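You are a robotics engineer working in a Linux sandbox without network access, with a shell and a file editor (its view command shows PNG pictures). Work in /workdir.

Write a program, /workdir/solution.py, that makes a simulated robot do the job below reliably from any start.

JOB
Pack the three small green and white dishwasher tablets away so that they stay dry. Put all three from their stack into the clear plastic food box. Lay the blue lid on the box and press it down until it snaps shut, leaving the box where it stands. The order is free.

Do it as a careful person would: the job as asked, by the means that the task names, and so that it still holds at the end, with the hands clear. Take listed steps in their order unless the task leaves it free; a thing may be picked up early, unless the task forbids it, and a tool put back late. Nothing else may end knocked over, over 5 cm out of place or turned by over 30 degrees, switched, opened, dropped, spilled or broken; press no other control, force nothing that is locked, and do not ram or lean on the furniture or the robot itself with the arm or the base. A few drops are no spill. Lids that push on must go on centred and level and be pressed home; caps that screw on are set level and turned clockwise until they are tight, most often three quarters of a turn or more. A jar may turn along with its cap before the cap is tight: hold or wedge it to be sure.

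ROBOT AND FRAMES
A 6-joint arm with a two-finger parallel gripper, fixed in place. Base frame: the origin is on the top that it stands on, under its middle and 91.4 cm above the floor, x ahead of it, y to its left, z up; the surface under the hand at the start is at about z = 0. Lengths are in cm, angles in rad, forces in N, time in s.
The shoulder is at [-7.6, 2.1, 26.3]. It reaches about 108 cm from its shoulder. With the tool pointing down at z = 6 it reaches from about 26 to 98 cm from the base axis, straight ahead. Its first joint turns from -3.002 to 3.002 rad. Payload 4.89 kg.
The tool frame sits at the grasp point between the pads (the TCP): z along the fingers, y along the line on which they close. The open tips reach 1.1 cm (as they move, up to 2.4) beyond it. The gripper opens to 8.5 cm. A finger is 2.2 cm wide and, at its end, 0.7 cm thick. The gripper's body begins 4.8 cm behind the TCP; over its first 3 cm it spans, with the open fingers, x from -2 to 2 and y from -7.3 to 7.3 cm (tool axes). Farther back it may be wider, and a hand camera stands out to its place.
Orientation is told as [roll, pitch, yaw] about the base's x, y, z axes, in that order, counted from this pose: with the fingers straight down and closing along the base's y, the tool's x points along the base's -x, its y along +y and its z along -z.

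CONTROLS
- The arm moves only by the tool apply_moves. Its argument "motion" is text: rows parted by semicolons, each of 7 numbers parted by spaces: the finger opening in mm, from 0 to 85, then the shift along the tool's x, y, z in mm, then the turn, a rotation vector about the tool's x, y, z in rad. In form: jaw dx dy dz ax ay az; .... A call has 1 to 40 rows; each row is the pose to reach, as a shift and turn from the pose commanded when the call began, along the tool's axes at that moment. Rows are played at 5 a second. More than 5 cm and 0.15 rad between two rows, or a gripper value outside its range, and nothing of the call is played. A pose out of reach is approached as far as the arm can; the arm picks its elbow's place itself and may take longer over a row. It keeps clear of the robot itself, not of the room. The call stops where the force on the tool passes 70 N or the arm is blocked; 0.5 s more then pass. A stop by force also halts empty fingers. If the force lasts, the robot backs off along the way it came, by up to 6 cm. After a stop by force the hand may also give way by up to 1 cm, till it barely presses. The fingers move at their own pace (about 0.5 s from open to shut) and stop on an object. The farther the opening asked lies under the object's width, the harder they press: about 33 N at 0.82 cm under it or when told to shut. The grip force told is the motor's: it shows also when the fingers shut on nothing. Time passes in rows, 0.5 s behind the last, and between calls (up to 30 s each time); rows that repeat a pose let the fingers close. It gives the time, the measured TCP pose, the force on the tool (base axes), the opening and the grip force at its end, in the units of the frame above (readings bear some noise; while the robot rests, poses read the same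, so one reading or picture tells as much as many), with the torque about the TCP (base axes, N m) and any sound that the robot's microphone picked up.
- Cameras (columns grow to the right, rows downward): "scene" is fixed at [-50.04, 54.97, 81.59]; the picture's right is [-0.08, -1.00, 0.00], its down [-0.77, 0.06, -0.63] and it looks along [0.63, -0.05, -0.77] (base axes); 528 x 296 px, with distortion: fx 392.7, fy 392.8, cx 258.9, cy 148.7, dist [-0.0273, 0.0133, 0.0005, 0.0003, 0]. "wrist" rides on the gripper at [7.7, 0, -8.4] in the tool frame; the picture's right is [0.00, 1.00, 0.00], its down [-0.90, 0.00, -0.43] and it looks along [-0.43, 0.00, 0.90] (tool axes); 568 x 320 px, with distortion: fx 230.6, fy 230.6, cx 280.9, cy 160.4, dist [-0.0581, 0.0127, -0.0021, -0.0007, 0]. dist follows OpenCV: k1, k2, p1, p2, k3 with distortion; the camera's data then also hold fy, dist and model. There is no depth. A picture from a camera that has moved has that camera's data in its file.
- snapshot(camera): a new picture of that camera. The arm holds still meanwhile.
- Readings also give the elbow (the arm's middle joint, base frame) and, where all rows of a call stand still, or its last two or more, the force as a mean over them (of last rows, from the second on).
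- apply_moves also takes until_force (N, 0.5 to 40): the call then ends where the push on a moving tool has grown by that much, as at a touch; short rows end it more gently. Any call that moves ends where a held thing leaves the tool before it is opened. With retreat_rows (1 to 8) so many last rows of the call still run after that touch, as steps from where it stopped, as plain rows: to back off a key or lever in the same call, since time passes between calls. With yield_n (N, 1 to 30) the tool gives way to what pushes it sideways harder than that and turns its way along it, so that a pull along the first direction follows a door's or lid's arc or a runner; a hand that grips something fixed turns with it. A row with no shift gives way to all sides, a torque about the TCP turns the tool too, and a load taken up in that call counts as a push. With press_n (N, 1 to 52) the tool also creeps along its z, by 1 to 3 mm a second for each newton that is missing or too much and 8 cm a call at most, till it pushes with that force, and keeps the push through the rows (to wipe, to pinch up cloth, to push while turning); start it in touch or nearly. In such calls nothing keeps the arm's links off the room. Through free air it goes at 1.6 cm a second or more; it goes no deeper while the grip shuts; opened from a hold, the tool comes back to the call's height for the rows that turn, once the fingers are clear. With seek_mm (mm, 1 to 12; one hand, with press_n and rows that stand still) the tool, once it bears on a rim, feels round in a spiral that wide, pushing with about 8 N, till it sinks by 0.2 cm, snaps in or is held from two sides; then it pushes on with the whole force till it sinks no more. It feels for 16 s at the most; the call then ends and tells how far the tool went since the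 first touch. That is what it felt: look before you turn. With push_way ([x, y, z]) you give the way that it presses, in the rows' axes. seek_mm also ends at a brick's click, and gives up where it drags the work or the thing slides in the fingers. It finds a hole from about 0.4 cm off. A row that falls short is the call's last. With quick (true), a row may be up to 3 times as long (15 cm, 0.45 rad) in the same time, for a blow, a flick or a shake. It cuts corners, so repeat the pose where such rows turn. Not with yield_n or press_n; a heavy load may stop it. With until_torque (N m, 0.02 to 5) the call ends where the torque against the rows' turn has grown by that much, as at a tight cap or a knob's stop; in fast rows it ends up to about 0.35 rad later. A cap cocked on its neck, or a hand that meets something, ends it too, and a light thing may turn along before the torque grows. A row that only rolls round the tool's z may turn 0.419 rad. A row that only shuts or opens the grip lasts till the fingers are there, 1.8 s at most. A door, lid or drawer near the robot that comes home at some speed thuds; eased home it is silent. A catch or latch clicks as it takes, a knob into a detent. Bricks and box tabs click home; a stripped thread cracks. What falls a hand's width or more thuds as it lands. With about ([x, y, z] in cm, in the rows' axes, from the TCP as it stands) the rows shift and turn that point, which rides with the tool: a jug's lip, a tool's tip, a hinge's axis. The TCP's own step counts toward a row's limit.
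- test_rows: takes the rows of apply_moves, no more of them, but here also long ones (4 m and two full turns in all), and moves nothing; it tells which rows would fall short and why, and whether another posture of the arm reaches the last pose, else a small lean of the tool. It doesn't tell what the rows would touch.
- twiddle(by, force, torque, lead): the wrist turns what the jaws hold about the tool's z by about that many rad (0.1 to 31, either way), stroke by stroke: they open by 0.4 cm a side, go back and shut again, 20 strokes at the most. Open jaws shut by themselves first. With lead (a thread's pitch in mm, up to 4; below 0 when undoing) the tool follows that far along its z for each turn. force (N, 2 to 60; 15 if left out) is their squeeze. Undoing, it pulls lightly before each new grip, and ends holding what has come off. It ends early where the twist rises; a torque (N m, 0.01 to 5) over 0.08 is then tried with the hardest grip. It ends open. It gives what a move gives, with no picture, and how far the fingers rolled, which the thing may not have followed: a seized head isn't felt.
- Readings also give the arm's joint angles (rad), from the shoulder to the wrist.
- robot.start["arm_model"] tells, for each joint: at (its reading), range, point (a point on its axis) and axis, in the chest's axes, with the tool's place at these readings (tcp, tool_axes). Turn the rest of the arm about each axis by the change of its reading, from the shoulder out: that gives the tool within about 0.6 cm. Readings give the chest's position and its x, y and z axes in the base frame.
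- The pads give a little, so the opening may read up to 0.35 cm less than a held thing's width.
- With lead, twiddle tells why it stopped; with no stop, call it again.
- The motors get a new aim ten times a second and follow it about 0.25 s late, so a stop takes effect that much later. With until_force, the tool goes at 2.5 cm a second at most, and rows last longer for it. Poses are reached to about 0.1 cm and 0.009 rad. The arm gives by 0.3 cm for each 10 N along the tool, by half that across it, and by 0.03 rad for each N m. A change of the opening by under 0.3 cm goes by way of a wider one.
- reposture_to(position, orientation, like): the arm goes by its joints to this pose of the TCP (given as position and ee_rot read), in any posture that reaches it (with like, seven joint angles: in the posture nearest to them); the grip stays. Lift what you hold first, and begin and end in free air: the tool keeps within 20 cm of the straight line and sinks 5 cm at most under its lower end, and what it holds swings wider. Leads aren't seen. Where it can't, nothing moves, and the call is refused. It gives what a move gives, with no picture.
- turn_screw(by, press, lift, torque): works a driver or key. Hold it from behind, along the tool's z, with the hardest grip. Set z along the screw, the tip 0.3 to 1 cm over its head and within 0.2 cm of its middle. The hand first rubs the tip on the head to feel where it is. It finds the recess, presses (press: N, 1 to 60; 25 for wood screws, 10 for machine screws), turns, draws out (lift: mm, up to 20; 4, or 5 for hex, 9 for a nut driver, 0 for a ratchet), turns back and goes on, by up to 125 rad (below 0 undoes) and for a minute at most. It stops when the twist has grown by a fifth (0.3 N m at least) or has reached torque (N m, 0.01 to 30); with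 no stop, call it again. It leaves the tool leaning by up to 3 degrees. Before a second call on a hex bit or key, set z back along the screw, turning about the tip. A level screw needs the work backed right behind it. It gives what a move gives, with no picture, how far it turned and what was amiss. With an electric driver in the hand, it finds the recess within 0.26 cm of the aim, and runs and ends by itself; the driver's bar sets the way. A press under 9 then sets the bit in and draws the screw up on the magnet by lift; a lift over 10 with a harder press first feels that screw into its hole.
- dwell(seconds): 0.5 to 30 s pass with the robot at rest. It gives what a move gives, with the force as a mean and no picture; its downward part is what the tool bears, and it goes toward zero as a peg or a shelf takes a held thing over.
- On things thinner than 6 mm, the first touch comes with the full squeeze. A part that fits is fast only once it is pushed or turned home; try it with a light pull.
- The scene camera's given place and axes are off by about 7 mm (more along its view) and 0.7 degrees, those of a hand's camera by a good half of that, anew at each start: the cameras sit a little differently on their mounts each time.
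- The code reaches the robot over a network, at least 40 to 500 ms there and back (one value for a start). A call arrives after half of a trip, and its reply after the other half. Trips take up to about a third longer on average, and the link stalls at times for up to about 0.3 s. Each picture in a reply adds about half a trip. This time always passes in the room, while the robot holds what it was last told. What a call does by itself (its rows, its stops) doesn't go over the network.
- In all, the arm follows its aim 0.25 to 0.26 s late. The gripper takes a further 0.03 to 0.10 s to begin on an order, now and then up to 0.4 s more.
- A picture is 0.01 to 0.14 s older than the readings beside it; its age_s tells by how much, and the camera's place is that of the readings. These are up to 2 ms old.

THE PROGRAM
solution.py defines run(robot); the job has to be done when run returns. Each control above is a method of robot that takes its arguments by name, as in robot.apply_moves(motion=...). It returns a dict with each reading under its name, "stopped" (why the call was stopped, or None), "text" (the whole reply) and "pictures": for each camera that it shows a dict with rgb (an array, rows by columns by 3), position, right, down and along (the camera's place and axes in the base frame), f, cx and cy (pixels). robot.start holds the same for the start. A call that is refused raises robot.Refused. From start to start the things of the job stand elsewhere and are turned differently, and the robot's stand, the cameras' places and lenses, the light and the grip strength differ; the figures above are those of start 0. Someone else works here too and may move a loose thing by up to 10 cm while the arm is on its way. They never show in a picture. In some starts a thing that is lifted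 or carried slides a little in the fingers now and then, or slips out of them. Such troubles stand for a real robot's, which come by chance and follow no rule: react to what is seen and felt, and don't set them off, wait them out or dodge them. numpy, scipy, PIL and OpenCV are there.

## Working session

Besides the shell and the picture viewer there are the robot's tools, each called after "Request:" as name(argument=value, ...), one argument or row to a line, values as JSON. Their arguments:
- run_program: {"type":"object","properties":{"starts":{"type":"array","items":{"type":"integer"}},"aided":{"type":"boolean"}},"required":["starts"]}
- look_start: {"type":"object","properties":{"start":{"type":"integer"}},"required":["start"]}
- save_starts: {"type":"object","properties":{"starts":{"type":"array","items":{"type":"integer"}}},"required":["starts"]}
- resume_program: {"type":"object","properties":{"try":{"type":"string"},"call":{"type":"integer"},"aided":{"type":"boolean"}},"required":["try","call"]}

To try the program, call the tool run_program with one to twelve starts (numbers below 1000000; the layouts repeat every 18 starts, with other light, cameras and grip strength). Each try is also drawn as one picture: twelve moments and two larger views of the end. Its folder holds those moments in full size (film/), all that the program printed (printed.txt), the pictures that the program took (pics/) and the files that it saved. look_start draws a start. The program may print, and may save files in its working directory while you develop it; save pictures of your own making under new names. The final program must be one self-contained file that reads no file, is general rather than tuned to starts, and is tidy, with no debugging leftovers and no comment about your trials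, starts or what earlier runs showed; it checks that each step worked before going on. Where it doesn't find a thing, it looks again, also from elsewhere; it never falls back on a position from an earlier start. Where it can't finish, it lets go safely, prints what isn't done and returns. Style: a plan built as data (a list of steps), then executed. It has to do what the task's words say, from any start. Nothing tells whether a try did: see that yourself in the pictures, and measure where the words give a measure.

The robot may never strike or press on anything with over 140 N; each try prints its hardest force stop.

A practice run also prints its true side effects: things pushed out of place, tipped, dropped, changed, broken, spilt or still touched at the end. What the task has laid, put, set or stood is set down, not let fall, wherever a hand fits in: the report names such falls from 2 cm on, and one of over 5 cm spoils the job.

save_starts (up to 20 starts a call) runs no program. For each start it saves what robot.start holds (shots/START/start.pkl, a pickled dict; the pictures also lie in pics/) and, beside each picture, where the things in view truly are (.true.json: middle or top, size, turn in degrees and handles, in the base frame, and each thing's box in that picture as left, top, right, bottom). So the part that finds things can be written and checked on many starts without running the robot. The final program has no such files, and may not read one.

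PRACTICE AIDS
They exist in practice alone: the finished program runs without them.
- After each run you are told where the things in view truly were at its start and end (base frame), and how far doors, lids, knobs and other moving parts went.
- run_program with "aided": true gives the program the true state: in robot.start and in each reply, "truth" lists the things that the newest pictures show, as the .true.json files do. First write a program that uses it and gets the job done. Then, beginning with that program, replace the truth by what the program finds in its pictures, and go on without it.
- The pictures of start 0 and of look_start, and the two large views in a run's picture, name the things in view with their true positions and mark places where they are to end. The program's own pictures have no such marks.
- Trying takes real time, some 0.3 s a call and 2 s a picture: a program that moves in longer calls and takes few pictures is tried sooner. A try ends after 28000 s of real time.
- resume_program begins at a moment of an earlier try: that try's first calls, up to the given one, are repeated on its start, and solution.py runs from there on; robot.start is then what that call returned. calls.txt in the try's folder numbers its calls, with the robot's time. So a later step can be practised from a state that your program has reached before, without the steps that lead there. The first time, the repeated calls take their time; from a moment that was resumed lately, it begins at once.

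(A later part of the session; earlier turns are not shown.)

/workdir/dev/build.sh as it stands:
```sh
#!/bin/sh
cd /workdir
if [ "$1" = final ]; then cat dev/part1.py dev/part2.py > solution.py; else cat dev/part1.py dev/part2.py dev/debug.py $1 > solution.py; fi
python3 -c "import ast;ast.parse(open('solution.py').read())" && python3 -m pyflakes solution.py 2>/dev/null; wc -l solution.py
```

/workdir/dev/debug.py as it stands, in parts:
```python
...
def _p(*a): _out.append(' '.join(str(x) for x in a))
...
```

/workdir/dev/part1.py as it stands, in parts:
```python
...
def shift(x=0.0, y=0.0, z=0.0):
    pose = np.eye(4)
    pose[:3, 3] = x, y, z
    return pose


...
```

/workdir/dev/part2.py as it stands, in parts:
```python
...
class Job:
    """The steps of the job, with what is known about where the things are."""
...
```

Request:
run_program(
  starts=[1001,2012,3023,4034,5045,6056,7067,8078,9089,10100,11111,12122],
  aided=true,
)

```text
start 1001: the program ran to its end; ended at 208 s after 109 calls; force stops 0; side effects: none; picture: runs/034_start1001/film.png
truly, at the start (base frame, cm): dishwasher tablet middle [4.0, 45.0, 4.0], turned -90.0 degrees; food box top [0.2, 64.2, 0.4], turned -151.0 degrees; dishwasher tablet middle [4.0, 45.0, 2.4], turned -90.0 degrees; dishwasher tablet middle [4.0, 45.0, 0.8], turned -90.0 degrees; food box middle [0.2, 64.2, 3.0], turned -151.0 degrees; mug middle [32.5, 30.0, 4.8], turned 110.0 degrees; teacup middle [31.5, 43.5, 3.1], turned 160.0 degrees; dish brush middle [19.5, 32.0, 2.0], turned -87.0 degrees; sponge middle [31.5, 15.0, 1.6]; sheet of paper middle [55.0, 33.8, 0.0], its own corners [[42.8, 21.1, 0.1], [64.3, 18.8, 0.1], [67.2, 46.5, 0.0], [45.7, 48.8, 0.0]], 100% lying open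; kettle lid middle [55.1, 68.5, 21.5], turned to -0.0 degrees (shut 0.0, open 82.0); sink plug middle [20.0, 10.0, 1.4], turned -90.0 degrees; kettle switch middle [45.3, 63.3, 3.8], turned to 0.0 degrees (shut 0.0, open 14.0)
truly, at the end (base frame, cm): food box middle [0.7, 64.1, 3.0], turned -151.0 degrees; lid middle [0.7, 64.1, 5.9], turned 29.0 degrees; dinner plate middle [29.5, 63.5, 1.3], turned -90.0 degrees; cereal bowl middle [25.0, 86.0, 3.4], turned -90.0 degrees; dishwasher program dial middle [-7.2, 69.7, -13.7], turned to 0.0 degrees (shut 0.0, open 240.0); dishwasher power button middle [-6.3, 75.7, -14.3], slid to -0.0 (shut 0.0, open 0.2); teacup middle [31.5, 43.5, 3.1], turned 160.0 degrees
truly, parts that move: kettle lid turns from 0 (shut) to 82 (open) degrees: -0 at the start, -0 to -0 on the way, -0 at the end; kettle switch turns from 0 (shut) to 14 (open) degrees: 0 at the start, 0 to 0 on the way, 0 at the end; dishwasher program dial turns from 0 (shut) to 240 (open) degrees: 0 at the start, 0 to 0 on the way, 0 at the end; dishwasher power button slides from 0 (shut) to 2 (open) mm: -0 at the start, -0 to -0 on the way, -0 at the end; kitchen scale tare button slides from 0 (shut) to 2 (open) mm: -0 at the start, -0 to -0 on the way, -0 at the end; end drawer slides from 0 (shut) to 420 (open) mm: 0 at the start, 0 to 0 on the way, 0 at the end; dial turns from 0 (shut) to 355 (open) degrees: 0 at the start, 0 to 0 on the way, 0 at the end; dishwasher start button slides from 0 (shut) to 2 (open) mm: -0 at the start, -0 to -0 on the way, -0 at the end
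The tablets are packed and the lid is shut.

start 2012: the program ran to its end; ended at 210 s after 118 calls; force stops 0; side effects: none; picture: runs/034_start2012/film.png
truly, at the start (base frame, cm): dishwasher tablet middle [31.1, 32.5, 4.0], turned -135.0 degrees; food box top [46.7, 50.3, 0.4], turned 90.0 degrees; dishwasher tablet middle [31.1, 32.5, 2.4], turned -135.0 degrees; dishwasher tablet middle [31.1, 32.5, 0.8], turned -135.0 degrees; food box middle [46.7, 50.3, 3.0], turned 90.0 degrees; dish brush middle [32.9, 12.4, 2.0], turned -132.0 degrees
truly, at the end (base frame, cm): dishwasher tablet middle [46.4, 45.3, 1.2], turned 178.0 degrees; food box top [46.4, 49.9, 0.4], turned 90.0 degrees; dishwasher tablet middle [46.4, 54.6, 1.2], turned -179.0 degrees; dishwasher tablet middle [46.3, 49.9, 1.2], turned 179.0 degrees; food box middle [46.4, 49.9, 3.0], turned 90.0 degrees; lid middle [46.4, 49.9, 5.9], turned -90.0 degrees; cereal bowl middle [75.0, 46.7, 3.4], turned -135.0 degrees; dinner plate middle [62.2, 27.6, 1.3], turned -135.0 degrees; dishwasher program dial middle [40.7, 58.0, -13.7], turned to 0.0 degrees (shut 0.0, open 240.0); dishwasher power button middle [45.6, 61.6, -14.3], slid to -0.0 (shut 0.0, open 0.2); teaspoon middle [82.7, 55.9, 0.7], turned -38.0 degrees; teacup middle [49.5, 12.0, 3.1], turned 115.0 degrees; tumbler middle [82.0, 31.1, 4.6], turned -135.0 degrees
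truly, parts that move: dishwasher program dial turns from 0 (shut) to 240 (open) degrees: 0 at the start, 0 to 0 on the way, 0 at the end; dishwasher power button slides from 0 (shut) to 2 (open) mm: -0 at the start, -0 to -0 on the way, -0 at the end; kitchen scale tare button slides from 0 (shut) to 2 (open) mm: -0 at the start, -0 to -0 on the way, -0 at the end; end drawer slides from 0 (shut) to 420 (open) mm: 0 at the start, 0 to 0 on the way, 0 at the end; top drawer slides from 0 (shut) to 420 (open) mm: 0 at the start, 0 to 0 on the way, 0 at the end; kettle switch turns from 0 (shut) to 14 (open) degrees: 0 at the start, 0 to 0 on the way, 0 at the end; dial turns from 0 (shut) to 355 (open) degrees: 0 at the start, 0 to 0 on the way, 0 at the end
The tablets are packed and the lid is shut.

start 3023: the program ran to its end; ended at 258 s after 134 calls; force stops 0; side effects: none; picture: runs/034_start3023/film.png
truly, at the start (base frame, cm): dishwasher tablet middle [31.1, 25.5, 4.0], turned -135.0 degrees; food box top [41.8, 46.3, 0.4], turned 157.0 degrees; dishwasher tablet middle [31.1, 25.5, 2.4], turned -135.0 degrees; dishwasher tablet middle [31.1, 25.5, 0.8], turned -135.0 degrees; food box middle [41.8, 46.3, 3.0], turned 157.0 degrees; teacup middle [49.5, 5.0, 3.1], turned 115.0 degrees; kettle lid middle [83.8, 6.0, 21.5], turned to -0.0 degrees (shut 0.0, open 82.0); mug middle [40.7, -5.3, 4.8], turned 65.0 degrees; dinner plate middle [62.2, 20.5, 1.3], turned -135.0 degrees; kettle switch middle [73.3, 9.1, 3.8], turned to 0.0 degrees (shut 0.0, open 14.0); dish brush middle [32.9, 5.3, 2.0], turned -132.0 degrees; kettle middle [81.8, 4.0, 11.4], turned -135.0 degrees; sheet of paper middle [59.3, -18.5, 0.0], its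 own corners [[41.6, -18.9, 0.1], [55.2, -35.7, 0.1], [76.9, -18.1, 0.0], [63.3, -1.3, 0.0]], 100% lying open; tumbler middle [82.0, 24.1, 4.6], turned -135.0 degrees; kettle base middle [84.0, 6.2, 1.2], turned -135.0 degrees; sponge middle [29.3, -15.2, 1.6]
truly, at the end (base frame, cm): food box middle [42.1, 45.9, 3.0], turned 156.0 degrees; lid middle [42.1, 45.9, 5.9], turned 156.0 degrees; dishwasher program dial middle [40.7, 50.9, -13.7], turned to 0.0 degrees (shut 0.0, open 240.0); cereal bowl middle [74.9, 39.6, 3.4], turned -135.0 degrees; dishwasher power button middle [45.5, 54.5, -14.3], slid to -0.0 (shut 0.0, open 0.2); dinner plate middle [62.2, 20.5, 1.3], turned -135.0 degrees
truly, parts that move: kettle lid turns from 0 (shut) to 82 (open) degrees: -0 at the start, -0 to -0 on the way, -0 at the end; kettle switch turns from 0 (shut) to 14 (open) degrees: 0 at the start, 0 to 0 on the way, 0 at the end; dishwasher program dial turns from 0 (shut) to 240 (open) degrees: 0 at the start, 0 to 0 on the way, 0 at the end; dishwasher power button slides from 0 (shut) to 2 (open) mm: -0 at the start, -0 to -0 on the way, -0 at the end; kitchen scale tare button slides from 0 (shut) to 2 (open) mm: -0 at the start, -0 to -0 on the way, -0 at the end; end drawer slides from 0 (shut) to 420 (open) mm: 0 at the start, 0 to 0 on the way, 0 at the end; dial turns from 0 (shut) to 355 (open) degrees: 0 at the start, 0 to 0 on the way, 0 at the end
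While trying to lay the lid on the box: the lid is no longer in the fingers.
The tablets are packed and the lid is shut.

start 4034: the program ran to its end; ended at 218 s after 105 calls; force stops 0; side effects: none; picture: runs/034_start4034/film.png
truly, at the start (base frame, cm): dishwasher tablet middle [31.1, 32.5, 4.0], turned -135.0 degrees; food box top [44.0, 54.3, 0.4], turned 151.0 degrees; dishwasher tablet middle [31.1, 32.5, 2.4], turned -135.0 degrees; dishwasher tablet middle [31.1, 32.5, 0.8], turned -135.0 degrees; food box middle [44.0, 54.3, 3.0], turned 151.0 degrees; lid middle [61.5, 62.9, 1.8], turned -135.0 degrees
truly, at the end (base frame, cm): food box middle [44.2, 53.8, 3.0], turned 151.0 degrees; lid middle [44.2, 53.8, 5.9], turned -29.0 degrees; cereal bowl middle [74.9, 46.7, 3.4], turned -135.0 degrees; dinner plate middle [62.2, 27.6, 1.3], turned -135.0 degrees
truly, parts that move: kitchen scale tare button slides from 0 (shut) to 2 (open) mm: -0 at the start, -0 to -0 on the way, -0 at the end; end drawer slides from 0 (shut) to 420 (open) mm: 0 at the start, 0 to 0 on the way, 0 at the end; dial turns from 0 (shut) to 355 (open) degrees: 0 at the start, 0 to 0 on the way, 0 at the end
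The tablets are packed and the lid is shut.

start 5045: the program ran to its end; ended at 212 s after 103 calls; force stops 0; side effects: none; picture: runs/034_start5045/film.png
truly, at the start (base frame, cm): dishwasher tablet middle [4.0, 40.0, 4.0], turned -90.0 degrees; food box top [-0.5, 59.8, 0.4], turned -111.0 degrees; dishwasher tablet middle [4.0, 40.0, 2.4], turned -90.0 degrees; dishwasher tablet middle [4.0, 40.0, 0.8], turned -90.0 degrees; food box middle [-0.5, 59.8, 3.0], turned -111.0 degrees
truly, at the end (base frame, cm): dishwasher tablet middle [-1.7, 55.7, 1.2], turned -20.0 degrees; dishwasher tablet middle [1.6, 64.6, 1.2], turned -21.0 degrees; dishwasher tablet middle [-0.1, 60.1, 1.2], turned -21.0 degrees; food box middle [0.0, 60.1, 3.0], turned -110.0 degrees; lid middle [0.0, 60.1, 5.9], turned 70.0 degrees; dishwasher program dial middle [-7.2, 64.8, -13.7], turned to 0.0 degrees (shut 0.0, open 240.0); dinner plate middle [29.5, 58.5, 1.3], turned -90.0 degrees; cereal bowl middle [25.0, 81.0, 3.4], turned -90.0 degrees; dishwasher power button middle [-6.3, 70.8, -14.3], slid to -0.0 (shut 0.0, open 0.2)
truly, parts that move: dishwasher program dial turns from 0 (shut) to 240 (open) degrees: 0 at the start, 0 to 0 on the way, 0 at the end; dishwasher power button slides from 0 (shut) to 2 (open) mm: -0 at the start, -0 to -0 on the way, -0 at the end; kitchen scale tare button slides from 0 (shut) to 2 (open) mm: -0 at the start, -0 to -0 on the way, -0 at the end; end drawer slides from 0 (shut) to 420 (open) mm: 0 at the start, 0 to 0 on the way, 0 at the end; dishwasher start button slides from 0 (shut) to 2 (open) mm: -0 at the start, -0 to -0 on the way, -0 at the end; kettle switch turns from 0 (shut) to 14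 (open) degrees: 0 at the start, 0 to 0 on the way, 0 at the end; top drawer slides from 0 (shut) to 420 (open) mm: 0 at the start, 0 to 0 on the way, 0 at the end
The tablets are packed and the lid is shut.

start 6056: the program ran to its end; ended at 199 s after 108 calls; force stops 0; side effects: none; picture: runs/034_start6056/film.png
truly, at the start (base frame, cm): dishwasher tablet middle [4.0, 40.0, 4.0], turned -90.0 degrees; food box top [7.2, 53.0, 0.4], turned -88.0 degrees; dishwasher tablet middle [4.0, 40.0, 2.4], turned -90.0 degrees; dishwasher tablet middle [4.0, 40.0, 0.8], turned -90.0 degrees; food box middle [7.2, 53.0, 3.0], turned -88.0 degrees
truly, at the end (base frame, cm): food box middle [6.8, 52.7, 3.0], turned -88.0 degrees; lid middle [6.8, 52.7, 5.9], turned -88.0 degrees; dinner plate middle [29.5, 58.5, 1.3], turned -90.0 degrees; teacup middle [31.5, 38.5, 3.1], turned 160.0 degrees; dish brush middle [19.5, 27.0, 2.0], turned -87.0 degrees; cereal bowl middle [25.0, 81.0, 3.4], turned -90.0 degrees; kettle switch middle [45.3, 58.3, 3.8], turned to 0.0 degrees (shut 0.0, open 14.0); mug middle [32.5, 25.0, 4.8], turned 110.0 degrees; tumbler middle [41.0, 75.0, 4.6], turned -90.0 degrees
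truly, parts that move: dishwasher program dial turns from 0 (shut) to 240 (open) degrees: 0 at the start, 0 to 0 on the way, 0 at the end; kitchen scale tare button slides from 0 (shut) to 2 (open) mm: -0 at the start, -0 to -0 on the way, -0 at the end; end drawer slides from 0 (shut) to 420 (open) mm: 0 at the start, 0 to 0 on the way, 0 at the end; dial turns from 0 (shut) to 355 (open) degrees: 0 at the start, 0 to 0 on the way, 0 at the end; kettle switch turns from 0 (shut) to 14 (open) degrees: 0 at the start, 0 to 0 on the way, 0 at the end; top drawer slides from 0 (shut) to 420 (open) mm: 0 at the start, 0 to 0 on the way, 0 at the end
The tablets are packed and the lid is shut.

start 7067: the program ran to its end; ended at 272 s after 140 calls; force stops 0; side effects: none; picture: runs/034_start7067/film.png
truly, at the start (base frame, cm): dishwasher tablet middle [4.0, 45.0, 4.0], turned -90.0 degrees; food box top [0.2, 64.2, 0.4], turned -151.0 degrees; dishwasher tablet middle [4.0, 45.0, 2.4], turned -90.0 degrees; dishwasher tablet middle [4.0, 45.0, 0.8], turned -90.0 degrees; food box middle [0.2, 64.2, 3.0], turned -151.0 degrees
truly, at the end (base frame, cm): food box middle [0.7, 64.1, 3.0], turned -150.0 degrees; lid middle [0.7, 64.1, 5.9], turned 30.0 degrees; dinner plate middle [29.5, 63.5, 1.3], turned -90.0 degrees; cereal bowl middle [25.0, 86.0, 3.4], turned -90.0 degrees
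truly, parts that move: dishwasher program dial turns from 0 (shut) to 240 (open) degrees: 0 at the start, 0 to 0 on the way, 0 at the end; kitchen scale tare button slides from 0 (shut) to 2 (open) mm: -0 at the start, -0 to -0 on the way, -0 at the end; end drawer slides from 0 (shut) to 420 (open) mm: 0 at the start, 0 to 0 on the way, 0 at the end; kettle switch turns from 0 (shut) to 14 (open) degrees: 0 at the start, 0 to 0 on the way, 0 at the end; top drawer slides from 0 (shut) to 420 (open) mm: 0 at the start, 0 to 0 on the way, 0 at the end
While trying to put tablet 1 of 3 into the box: the tablet is no longer in the fingers.
While trying to put tablet 2 of 3 into the box: the fingers closed to 1.4 cm, not on the tablet.
The tablets are packed and the lid is shut.

start 8078: the program ran to its end; ended at 246 s after 119 calls; force stops 0; side effects: none; picture: runs/034_start8078/film.png
truly, at the start (base frame, cm): dishwasher tablet middle [31.1, 32.5, 4.0], turned -135.0 degrees; food box top [46.7, 50.3, 0.4], turned 90.0 degrees; dishwasher tablet middle [31.1, 32.5, 2.4], turned -135.0 degrees; dishwasher tablet middle [31.1, 32.5, 0.8], turned -135.0 degrees; food box middle [46.7, 50.3, 3.0], turned 90.0 degrees
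truly, at the end (base frame, cm): food box middle [46.4, 49.8, 3.0], turned 90.0 degrees; lid middle [46.4, 49.8, 5.9], turned -90.0 degrees; cereal bowl middle [74.9, 46.7, 3.4], turned -135.0 degrees; dinner plate middle [62.2, 27.6, 1.3], turned -135.0 degrees; dishwasher program dial middle [40.7, 58.0, -13.7], turned to 0.0 degrees (shut 0.0, open 240.0); dishwasher power button middle [45.5, 61.6, -14.3], slid to -0.0 (shut 0.0, open 0.2); teacup middle [49.5, 12.0, 3.1], turned 115.0 degrees; teaspoon middle [82.7, 55.9, 0.7], turned -38.0 degrees; tumbler middle [82.0, 31.1, 4.6], turned -135.0 degrees
truly, parts that move: dishwasher program dial turns from 0 (shut) to 240 (open) degrees: 0 at the start, 0 to 0 on the way, 0 at the end; dishwasher power button slides from 0 (shut) to 2 (open) mm: -0 at the start, -0 to -0 on the way, -0 at the end; kitchen scale tare button slides from 0 (shut) to 2 (open) mm: -0 at the start, -0 to -0 on the way, -0 at the end; dial turns from 0 (shut) to 355 (open) degrees: 0 at the start, 0 to 0 on the way, 0 at the end; top drawer slides from 0 (shut) to 420 (open) mm: 0 at the start, 0 to 0 on the way, 0 at the end; kettle switch turns from 0 (shut) to 14 (open) degrees: 0 at the start, 0 to 0 on the way, 0 at the end
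The tablets are packed and the lid is shut.

start 9089: the program ran to its end; ended at 194 s after 110 calls; force stops 0; side effects: none; picture: runs/034_start9089/film.png
truly, at the start (base frame, cm): dishwasher tablet middle [31.1, 25.5, 4.0], turned -135.0 degrees; food box top [41.8, 46.3, 0.4], turned 157.0 degrees; dishwasher tablet middle [31.1, 25.5, 2.4], turned -135.0 degrees; dishwasher tablet middle [31.1, 25.5, 0.8], turned -135.0 degrees; food box middle [41.8, 46.3, 3.0], turned 157.0 degrees
truly, at the end (base frame, cm): food box middle [41.9, 45.8, 3.0], turned 157.0 degrees; lid middle [41.9, 45.8, 5.9], turned 157.0 degrees; dishwasher program dial middle [40.7, 50.9, -13.7], turned to 0.0 degrees (shut 0.0, open 240.0); dinner plate middle [62.2, 20.5, 1.3], turned -135.0 degrees; cereal bowl middle [75.0, 39.6, 3.4], turned -135.0 degrees; dishwasher power button middle [45.6, 54.5, -14.3], slid to -0.0 (shut 0.0, open 0.2)
truly, parts that move: dishwasher program dial turns from 0 (shut) to 240 (open) degrees: 0 at the start, 0 to 0 on the way, 0 at the end; dishwasher power button slides from 0 (shut) to 2 (open) mm: -0 at the start, -0 to -0 on the way, -0 at the end; kitchen scale tare button slides from 0 (shut) to 2 (open) mm: -0 at the start, -0 to -0 on the way, -0 at the end; end drawer slides from 0 (shut) to 420 (open) mm: 0 at the start, 0 to 0 on the way, 0 at the end; dishwasher start button slides from 0 (shut) to 2 (open) mm: -0 at the start, -0 to -0 on the way, -0 at the end; top drawer slides from 0 (shut) to 420 (open) mm: 0 at the start, 0 to 0 on the way, 0 at the end; dial turns from 0 (shut) to 355 (open) degrees: 0 at the start, 0 to 0 on the way, 0 at the end; kettle switch turns from 0 (shut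) to 14 (open) degrees: 0 at the start, 0 to 0 on the way, 0 at the end
The tablets are packed and the lid is shut.

start 10100: the program ran to its end; ended at 215 s after 117 calls; force stops 0; side effects: none; picture: runs/034_start10100/film.png
truly, at the start (base frame, cm): dishwasher tablet middle [31.1, 32.5, 4.0], turned -135.0 degrees; food box top [44.0, 54.3, 0.4], turned 151.0 degrees; dishwasher tablet middle [31.1, 32.5, 2.4], turned -135.0 degrees; dishwasher tablet middle [31.1, 32.5, 0.8], turned -135.0 degrees; food box middle [44.0, 54.3, 3.0], turned 151.0 degrees; lid middle [61.5, 62.9, 1.8], turned -135.0 degrees
truly, at the end (base frame, cm): dishwasher tablet middle [40.0, 55.9, 1.2], turned -119.0 degrees; food box middle [44.1, 53.7, 3.0], turned 151.0 degrees; lid middle [44.1, 53.7, 5.9], turned -29.0 degrees; cereal bowl middle [74.9, 46.7, 3.4], turned -135.0 degrees; dishwasher program dial middle [40.7, 58.0, -13.7], turned to 0.0 degrees (shut 0.0, open 240.0); dinner plate middle [62.2, 27.6, 1.3], turned -135.0 degrees; dishwasher power button middle [45.5, 61.6, -14.3], slid to -0.0 (shut 0.0, open 0.2)
truly, parts that move: dishwasher program dial turns from 0 (shut) to 240 (open) degrees: 0 at the start, 0 to 0 on the way, 0 at the end; dishwasher power button slides from 0 (shut) to 2 (open) mm: -0 at the start, -0 to -0 on the way, -0 at the end; kitchen scale tare button slides from 0 (shut) to 2 (open) mm: -0 at the start, -0 to -0 on the way, -0 at the end; end drawer slides from 0 (shut) to 420 (open) mm: 0 at the start, 0 to 0 on the way, 0 at the end; dishwasher start button slides from 0 (shut) to 2 (open) mm: -0 at the start, -0 to -0 on the way, -0 at the end; top drawer slides from 0 (shut) to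 420 (open) mm: 0 at the start, 0 to 0 on the way, 0 at the end; kettle switch turns from 0 (shut) to 14 (open) degrees: 0 at the start, 0 to 0 on the way, 0 at the end
The tablets are packed and the lid is shut.

start 11111: the program ran to its end; ended at 201 s after 109 calls; force stops 0; side effects: none; picture: runs/034_start11111/film.png
truly, at the start (base frame, cm): dishwasher tablet middle [4.0, 40.0, 4.0], turned -90.0 degrees; food box top [-0.5, 59.8, 0.4], turned -110.0 degrees; dishwasher tablet middle [4.0, 40.0, 2.4], turned -90.0 degrees; dishwasher tablet middle [4.0, 40.0, 0.8], turned -90.0 degrees; food box middle [-0.5, 59.8, 3.0], turned -110.0 degrees
truly, at the end (base frame, cm): food box middle [0.1, 60.4, 3.0], turned -111.0 degrees; lid middle [0.1, 60.4, 5.9], turned 69.0 degrees; dinner plate middle [29.5, 58.5, 1.3], turned -90.0 degrees; cereal bowl middle [25.0, 81.0, 3.4], turned -90.0 degrees
truly, parts that move: dishwasher program dial turns from 0 (shut) to 240 (open) degrees: 0 at the start, 0 to 0 on the way, 0 at the end; kitchen scale tare button slides from 0 (shut) to 2 (open) mm: -0 at the start, -0 to -0 on the way, -0 at the end; end drawer slides from 0 (shut) to 420 (open) mm: 0 at the start, 0 to 0 on the way, 0 at the end; kettle switch turns from 0 (shut) to 14 (open) degrees: 0 at the start, 0 to 0 on the way, 0 at the end
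The tablets are packed and the lid is shut.

start 12122: the program ran to its end; ended at 227 s after 107 calls; force stops 0; side effects: none; picture: runs/034_start12122/film.png
truly, at the start (base frame, cm): dishwasher tablet middle [4.0, 40.0, 4.0], turned -90.0 degrees; food box top [7.2, 53.0, 0.4], turned -88.0 degrees; dishwasher tablet middle [4.0, 40.0, 2.4], turned -90.0 degrees; dishwasher tablet middle [4.0, 40.0, 0.8], turned -90.0 degrees; food box middle [7.2, 53.0, 3.0], turned -88.0 degrees; kettle lid middle [55.1, 63.4, 21.5], turned to -0.0 degrees (shut 0.0, open 82.0); kettle switch middle [45.4, 58.2, 3.8], turned to 0.0 degrees (shut 0.0, open 14.0); dinner plate middle [29.5, 58.5, 1.3], turned -90.0 degrees; teacup middle [31.5, 38.5, 3.1], turned 160.0 degrees; kettle middle [55.0, 60.6, 11.4], turned -90.0 degrees; tumbler middle [41.0, 75.0, 4.6], turned -90.0 degrees; cereal bowl middle [25.0, 81.0, 3.4], turned -90.0 degrees; kettle base middle [55.0, 63.8, 1.2], turned -90.0 degrees; mug middle [32.5, 25.0, 4.8], turned 110.0 degrees
truly, at the end (base frame, cm): food box middle [7.0, 53.0, 3.0], turned -88.0 degrees; lid middle [7.1, 53.0, 6.1], turned -88.0 degrees; dinner plate middle [29.5, 58.5, 1.3], turned -90.0 degrees; teacup middle [31.5, 38.5, 3.1], turned 160.0 degrees; dish brush middle [19.5, 27.0, 2.0], turned -87.0 degrees; cereal bowl middle [25.0, 81.0, 3.4], turned -90.0 degrees; kettle switch middle [45.4, 58.2, 3.8], turned to 0.0 degrees (shut 0.0, open 14.0); mug middle [32.5, 25.0, 4.8], turned 110.0 degrees; tumbler middle [41.0, 75.0, 4.6], turned -90.0 degrees
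truly, parts that move: kettle lid turns from 0 (shut) to 82 (open) degrees: -0 at the start, -0 to -0 on the way, -0 at the end; kettle switch turns from 0 (shut) to 14 (open) degrees: 0 at the start, 0 to 0 on the way, 0 at the end; kitchen scale tare button slides from 0 (shut) to 2 (open) mm: -0 at the start, -0 to -0 on the way, -0 at the end; end drawer slides from 0 (shut) to 420 (open) mm: 0 at the start, 0 to 0 on the way, 0 at the end; top drawer slides from 0 (shut) to 420 (open) mm: 0 at the start, 0 to 0 on the way, 0 at the end
The tablets are packed and the lid is shut.
```

```bash
cd /workdir/dev && cat > x7.py <<'E'


# practice only: make the remembered places stale, as if the things had been moved
import random
_ST = {}
def _stale(job, what):
    rng = _ST.setdefault('rng', random.Random(int(job.robot.start['pictures']['wrist']['f'] * 1000)))
    a, d = rng.uniform(0, 6.3), rng.uniform(1.5, 9)
    _p('!! STALE %s by %.1f' % (what, d))
    return shift(d * np.cos(a), d * np.sin(a))
def _once(key):
    first = key not in _ST; _ST[key] = 1; return first
_put, _hook, _chk = Job.put_in_box, Job.hook_lid_on, Job.lid_grip
def put(self):
    if len(self.packed) == 1 and _once('put'): self.box = _stale(self, 'box (tablet)') @ self.box
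    _put(self)
def hook(self):
    if _once('hook'): self.box = _stale(self, 'box (lid)') @ self.box
    _hook(self)
_cl = Job.check_lid
def cl(self):
    lid = _cl(self)
    if _once('lid'): self.lid = lid = _stale(self, 'lid') @ lid
    return lid
Job.put_in_box, Job.hook_lid_on, Job.check_lid = put, hook, cl
_r0 = _run
def _run(robot): _ST.clear(); _r0(robot)
E
./build.sh dev/x7.py
```

```text
1318 solution.py
```

Request:
run_program(
  starts=[2,4,8,10,13],
  aided=true,
)

```text
start 2: the program ran to its end; ended at 361 s after 210 calls; force stops 0; side effects: none; picture: runs/035_start2/film.png
truly, at the start (base frame, cm): dishwasher tablet middle [31.1, 32.5, 4.0], turned -135.0 degrees; food box top [44.0, 54.3, 0.4], turned 151.0 degrees; dishwasher tablet middle [31.1, 32.5, 2.4], turned -135.0 degrees; dishwasher tablet middle [31.1, 32.5, 0.8], turned -135.0 degrees; food box middle [44.0, 54.3, 3.0], turned 151.0 degrees
truly, at the end (base frame, cm): dishwasher tablet middle [48.3, 51.8, 1.2], turned -119.0 degrees; food box top [44.2, 54.2, 0.4], turned 151.0 degrees; dishwasher tablet middle [40.4, 56.5, 1.2], turned -119.0 degrees; dishwasher tablet middle [44.5, 54.3, 1.2], turned -119.0 degrees; food box middle [44.2, 54.2, 3.0], turned 151.0 degrees; cereal bowl middle [74.4, 47.4, 3.4], turned -131.0 degrees; lid middle [70.8, 60.7, 1.8], turned -114.0 degrees; teaspoon middle [82.7, 55.9, 0.7], turned -38.0 degrees; fork middle [87.7, 58.7, 1.1], turned -51.0 degrees; tumbler middle [82.0, 31.1, 4.6], turned -135.0 degrees; dinner plate middle [62.2, 27.6, 1.3], turned -135.0 degrees; measuring jug middle [94.4, 41.4, 7.3], turned 35.0 degrees
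truly, parts that move: dishwasher program dial turns from 0 (shut) to 240 (open) degrees: 0 at the start, 0 to 0 on the way, 0 at the end; kitchen scale tare button slides from 0 (shut) to 2 (open) mm: -0 at the start, -0 to -0 on the way, -0 at the end; end drawer slides from 0 (shut) to 420 (open) mm: 0 at the start, 0 to 0 on the way, 0 at the end; dial turns from 0 (shut) to 355 (open) degrees: 0 at the start, 0 to 0 on the way, 0 at the end; kettle switch turns from 0 (shut) to 14 (open) degrees: 0 at the start, 0 to 0 on the way, 0 at the end
While trying to lay the lid on the box: the lid sits badly in the fingers.
While trying to lay the lid on the box: the hand met something on its way to the lid.
While trying to lay the lid on the box: the hand met something on its way to the lid.
While trying to lay the lid on the box: the hand met something on its way to the lid.
While trying to lay the lid on the box: the hand met something on its way to the lid.
While trying to lay the lid on the box: the hand met something on its way to the lid.
While trying to lay the lid on the box: the hand met something on its way to the lid.
While trying to lay the lid on the box: the hand met something on its way to the lid.
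While trying to lay the lid on the box: the hand met something on its way to the lid.
While trying to lay the lid on the box: the hand met something on its way to the lid.
Not done: lay the lid on the box; press the lid until it snaps shut.

start 4: the program ran to its end; ended at 280 s after 165 calls; force stops 0; side effects: none; picture: runs/035_start4/film.png
truly, at the start (base frame, cm): dishwasher tablet middle [4.0, 40.0, 4.0], turned -90.0 degrees; food box top [2.3, 62.2, 0.4], turned -30.0 degrees; dishwasher tablet middle [4.0, 40.0, 2.4], turned -90.0 degrees; dishwasher tablet middle [4.0, 40.0, 0.8], turned -90.0 degrees; food box middle [2.3, 62.2, 3.0], turned -30.0 degrees; dish brush middle [19.5, 27.0, 2.0], turned -87.0 degrees
truly, at the end (base frame, cm): dishwasher tablet middle [6.5, 59.7, 1.2], turned -120.0 degrees; food box top [2.4, 61.7, 0.4], turned -30.0 degrees; dishwasher tablet middle [-1.4, 64.0, 1.2], turned -120.0 degrees; dishwasher tablet middle [2.5, 61.7, 1.2], turned -121.0 degrees; food box middle [2.4, 61.7, 3.0], turned -30.0 degrees; lid middle [2.4, 61.7, 5.9], turned -30.0 degrees; cereal bowl middle [25.0, 81.0, 3.4], turned -90.0 degrees; dinner plate middle [29.5, 58.5, 1.3], turned -90.0 degrees; dishwasher program dial middle [-7.2, 64.8, -13.7], turned to 0.0 degrees (shut 0.0, open 240.0); dishwasher power button middle [-6.3, 70.8, -14.3], slid to -0.0 (shut 0.0, open 0.2); teacup middle [31.5, 38.5, 3.1], turned 160.0 degrees
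truly, parts that move: dishwasher program dial turns from 0 (shut) to 240 (open) degrees: 0 at the start, 0 to 0 on the way, 0 at the end; dishwasher power button slides from 0 (shut) to 2 (open) mm: -0 at the start, -0 to -0 on the way, -0 at the end; kitchen scale tare button slides from 0 (shut) to 2 (open) mm: -0 at the start, -0 to -0 on the way, -0 at the end; end drawer slides from 0 (shut) to 420 (open) mm: 0 at the start, 0 to 0 on the way, 0 at the end; kettle switch turns from 0 (shut) to 14 (open) degrees: 0 at the start, 0 to 0 on the way, 0 at the end; dial turns from 0 (shut) to 355 (open) degrees: 0 at the start, 0 to 0 on the way, 0 at the end
While trying to lay the lid on the box: the fingers closed to 0.0 cm, not on the lid.
While trying to lay the lid on the box: the lid did not come down over the box's rim.
The tablets are packed and the lid is shut.

start 8: the program ran to its end; ended at 445 s after 247 calls; force stops 0; side effects: none; picture: runs/035_start8/film.png
truly, at the start (base frame, cm): dishwasher tablet middle [4.0, 40.0, 4.0], turned -90.0 degrees; food box top [7.2, 53.0, 0.4], turned -88.0 degrees; dishwasher tablet middle [4.0, 40.0, 2.4], turned -90.0 degrees; dishwasher tablet middle [4.0, 40.0, 0.8], turned -90.0 degrees; food box middle [7.2, 53.0, 3.0], turned -88.0 degrees; teacup middle [31.5, 38.5, 3.1], turned 160.0 degrees; mug middle [32.5, 25.0, 4.8], turned 110.0 degrees; dish brush middle [19.5, 27.0, 2.0], turned -87.0 degrees; kettle lid middle [55.1, 63.5, 21.5], turned to -0.0 degrees (shut 0.0, open 82.0); sponge middle [31.5, 10.0, 1.6]; sheet of paper middle [55.0, 28.8, 0.0], its own corners [[42.8, 16.1, 0.1], [64.3, 13.8, 0.1], [67.2, 41.5, 0.0], [45.7, 43.8, 0.0]], 100% lying open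; kettle switch middle [45.3, 58.3, 3.8], turned to 0.0 degrees (shut 0.0, open 14.0); dinner plate middle [29.5, 58.5, 1.3], turned -90.0 degrees; kettle middle [55.0, 60.7, 11.4], turned -90.0 degrees
truly, at the end (base frame, cm): dishwasher tablet middle [6.8, 47.5, 1.2], turned 179.0 degrees; food box top [6.7, 52.2, 0.4], turned -88.0 degrees; dishwasher tablet middle [6.9, 57.1, 1.2], turned -178.0 degrees; dishwasher tablet middle [6.9, 52.2, 1.2], turned -178.0 degrees; food box middle [6.7, 52.2, 3.0], turned -88.0 degrees; lid middle [6.7, 52.2, 5.9], turned -88.0 degrees; dinner plate middle [29.5, 58.5, 1.3], turned -90.0 degrees; teacup middle [31.5, 38.5, 3.1], turned 160.0 degrees; dish brush middle [19.5, 27.0, 2.0], turned -87.0 degrees; cereal bowl middle [25.0, 81.0, 3.4], turned -90.0 degrees; mug middle [32.5, 25.0, 4.8], turned 110.0 degrees; kettle switch middle [45.3, 58.3, 3.8], turned to 0.0 degrees (shut 0.0, open 14.0)
truly, parts that move: kettle lid turns from 0 (shut) to 82 (open) degrees: -0 at the start, -0 to -0 on the way, -0 at the end; kettle switch turns from 0 (shut) to 14 (open) degrees: 0 at the start, 0 to 0 on the way, 0 at the end; kitchen scale tare button slides from 0 (shut) to 2 (open) mm: -0 at the start, -0 to -0 on the way, -0 at the end; end drawer slides from 0 (shut) to 420 (open) mm: 0 at the start, 0 to 0 on the way, 0 at the end; dial turns from 0 (shut) to 355 (open) degrees: 0 at the start, 0 to 0 on the way, 0 at the end; dishwasher program dial turns from 0 (shut) to 240 (open) degrees: 0 at the start, 0 to 0 on the way, 0 at the end
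While trying to lay the lid on the box: the fingers closed to 0.0 cm, not on the lid.
While trying to lay the lid on the box: the lid did not come down over the box's rim.
While trying to lay the lid on the box: the lid did not come down over the box's rim.
The tablets are packed and the lid is shut.

start 10: the program ran to its end; ended at 322 s after 180 calls; force stops 0; side effects: none; picture: runs/035_start10/film.png
truly, at the start (base frame, cm): dishwasher tablet middle [4.0, 45.0, 4.0], turned -90.0 degrees; food box top [3.0, 62.3, 0.4], turned -72.0 degrees; dishwasher tablet middle [4.0, 45.0, 2.4], turned -90.0 degrees; dishwasher tablet middle [4.0, 45.0, 0.8], turned -90.0 degrees; food box middle [3.0, 62.3, 3.0], turned -72.0 degrees; dish brush middle [19.5, 32.0, 2.0], turned -87.0 degrees; teacup middle [31.5, 43.5, 3.1], turned 160.0 degrees; dinner plate middle [29.5, 63.5, 1.3], turned -90.0 degrees
truly, at the end (base frame, cm): dishwasher tablet middle [4.4, 57.2, 1.2], turned -159.0 degrees; food box top [2.6, 61.7, 0.4], turned -69.0 degrees; dishwasher tablet middle [1.1, 66.1, 1.2], turned 21.0 degrees; dishwasher tablet middle [2.6, 61.7, 1.2], turned -159.0 degrees; food box middle [2.6, 61.7, 3.0], turned -69.0 degrees; lid middle [2.6, 61.7, 5.9], turned -69.0 degrees; dinner plate middle [29.5, 63.5, 1.3], turned -90.0 degrees; cereal bowl middle [25.0, 86.0, 3.4], turned -90.0 degrees; teacup middle [31.5, 43.5, 3.1], turned 160.0 degrees; dish brush middle [19.5, 32.0, 2.0], turned -87.0 degrees
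truly, parts that move: kitchen scale tare button slides from 0 (shut) to 2 (open) mm: -0 at the start, -0 to -0 on the way, -0 at the end; end drawer slides from 0 (shut) to 420 (open) mm: 0 at the start, 0 to 0 on the way, 0 at the end; dial turns from 0 (shut) to 355 (open) degrees: 0 at the start, 0 to 0 on the way, 0 at the end; top drawer slides from 0 (shut) to 420 (open) mm: 0 at the start, 0 to 0 on the way, 0 at the end; kettle switch turns from 0 (shut) to 14 (open) degrees: 0 at the start, 0 to 0 on the way, 0 at the end
While trying to lay the lid on the box: the fingers closed to 0.0 cm, not on the lid.
While trying to lay the lid on the box: the lid did not come down over the box's rim.
The tablets are packed and the lid is shut.

start 13: the program ran to its end; ended at 319 s after 169 calls; force stops 0; side effects: none; picture: runs/035_start13/film.png
truly, at the start (base frame, cm): dishwasher tablet middle [4.0, 45.0, 4.0], turned -90.0 degrees; food box top [6.9, 64.0, 0.4], turned -175.0 degrees; dishwasher tablet middle [4.0, 45.0, 2.4], turned -90.0 degrees; dishwasher tablet middle [4.0, 45.0, 0.8], turned -90.0 degrees; food box middle [6.9, 64.0, 3.0], turned -175.0 degrees; dish brush middle [19.5, 32.0, 2.0], turned -87.0 degrees
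truly, at the end (base frame, cm): dishwasher tablet middle [2.8, 63.2, 1.2], turned -84.0 degrees; food box middle [7.5, 63.8, 3.0], turned -175.0 degrees; lid middle [7.5, 63.8, 5.9], turned 5.0 degrees; dinner plate middle [29.5, 63.5, 1.3], turned -90.0 degrees; cereal bowl middle [25.0, 86.0, 3.4], turned -90.0 degrees; teacup middle [31.5, 43.5, 3.1], turned 160.0 degrees; dishwasher program dial middle [-7.2, 69.8, -13.7], turned to 0.0 degrees (shut 0.0, open 240.0); tumbler middle [41.0, 80.0, 4.6], turned -90.0 degrees; dishwasher power button middle [-6.3, 75.8, -14.3], slid to -0.0 (shut 0.0, open 0.2); kettle switch middle [45.4, 63.2, 3.8], turned to 0.0 degrees (shut 0.0, open 14.0); dish brush middle [19.5, 32.0, 2.0], turned -87.0 degrees
truly, parts that move: dishwasher program dial turns from 0 (shut) to 240 (open) degrees: 0 at the start, 0 to 0 on the way, 0 at the end; dishwasher power button slides from 0 (shut) to 2 (open) mm: -0 at the start, -0 to -0 on the way, -0 at the end; kitchen scale tare button slides from 0 (shut) to 2 (open) mm: -0 at the start, -0 to -0 on the way, -0 at the end; end drawer slides from 0 (shut) to 420 (open) mm: 0 at the start, 0 to 0 on the way, 0 at the end; kettle switch turns from 0 (shut) to 14 (open) degrees: 0 at the start, 0 to 0 on the way, 0 at the end; dial turns from 0 (shut) to 355 (open) degrees: 0 at the start, 0 to 0 on the way, 0 at the end; kettle lid turns from 0 (shut) to 82 (open) degrees: -0 at the start, -0 to -0 on the way, -0 at the end
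While trying to lay the lid on the box: the fingers closed to 0.0 cm, not on the lid.
While trying to lay the lid on the box: the lid did not come down over the box's rim.
The tablets are packed and the lid is shut.
```

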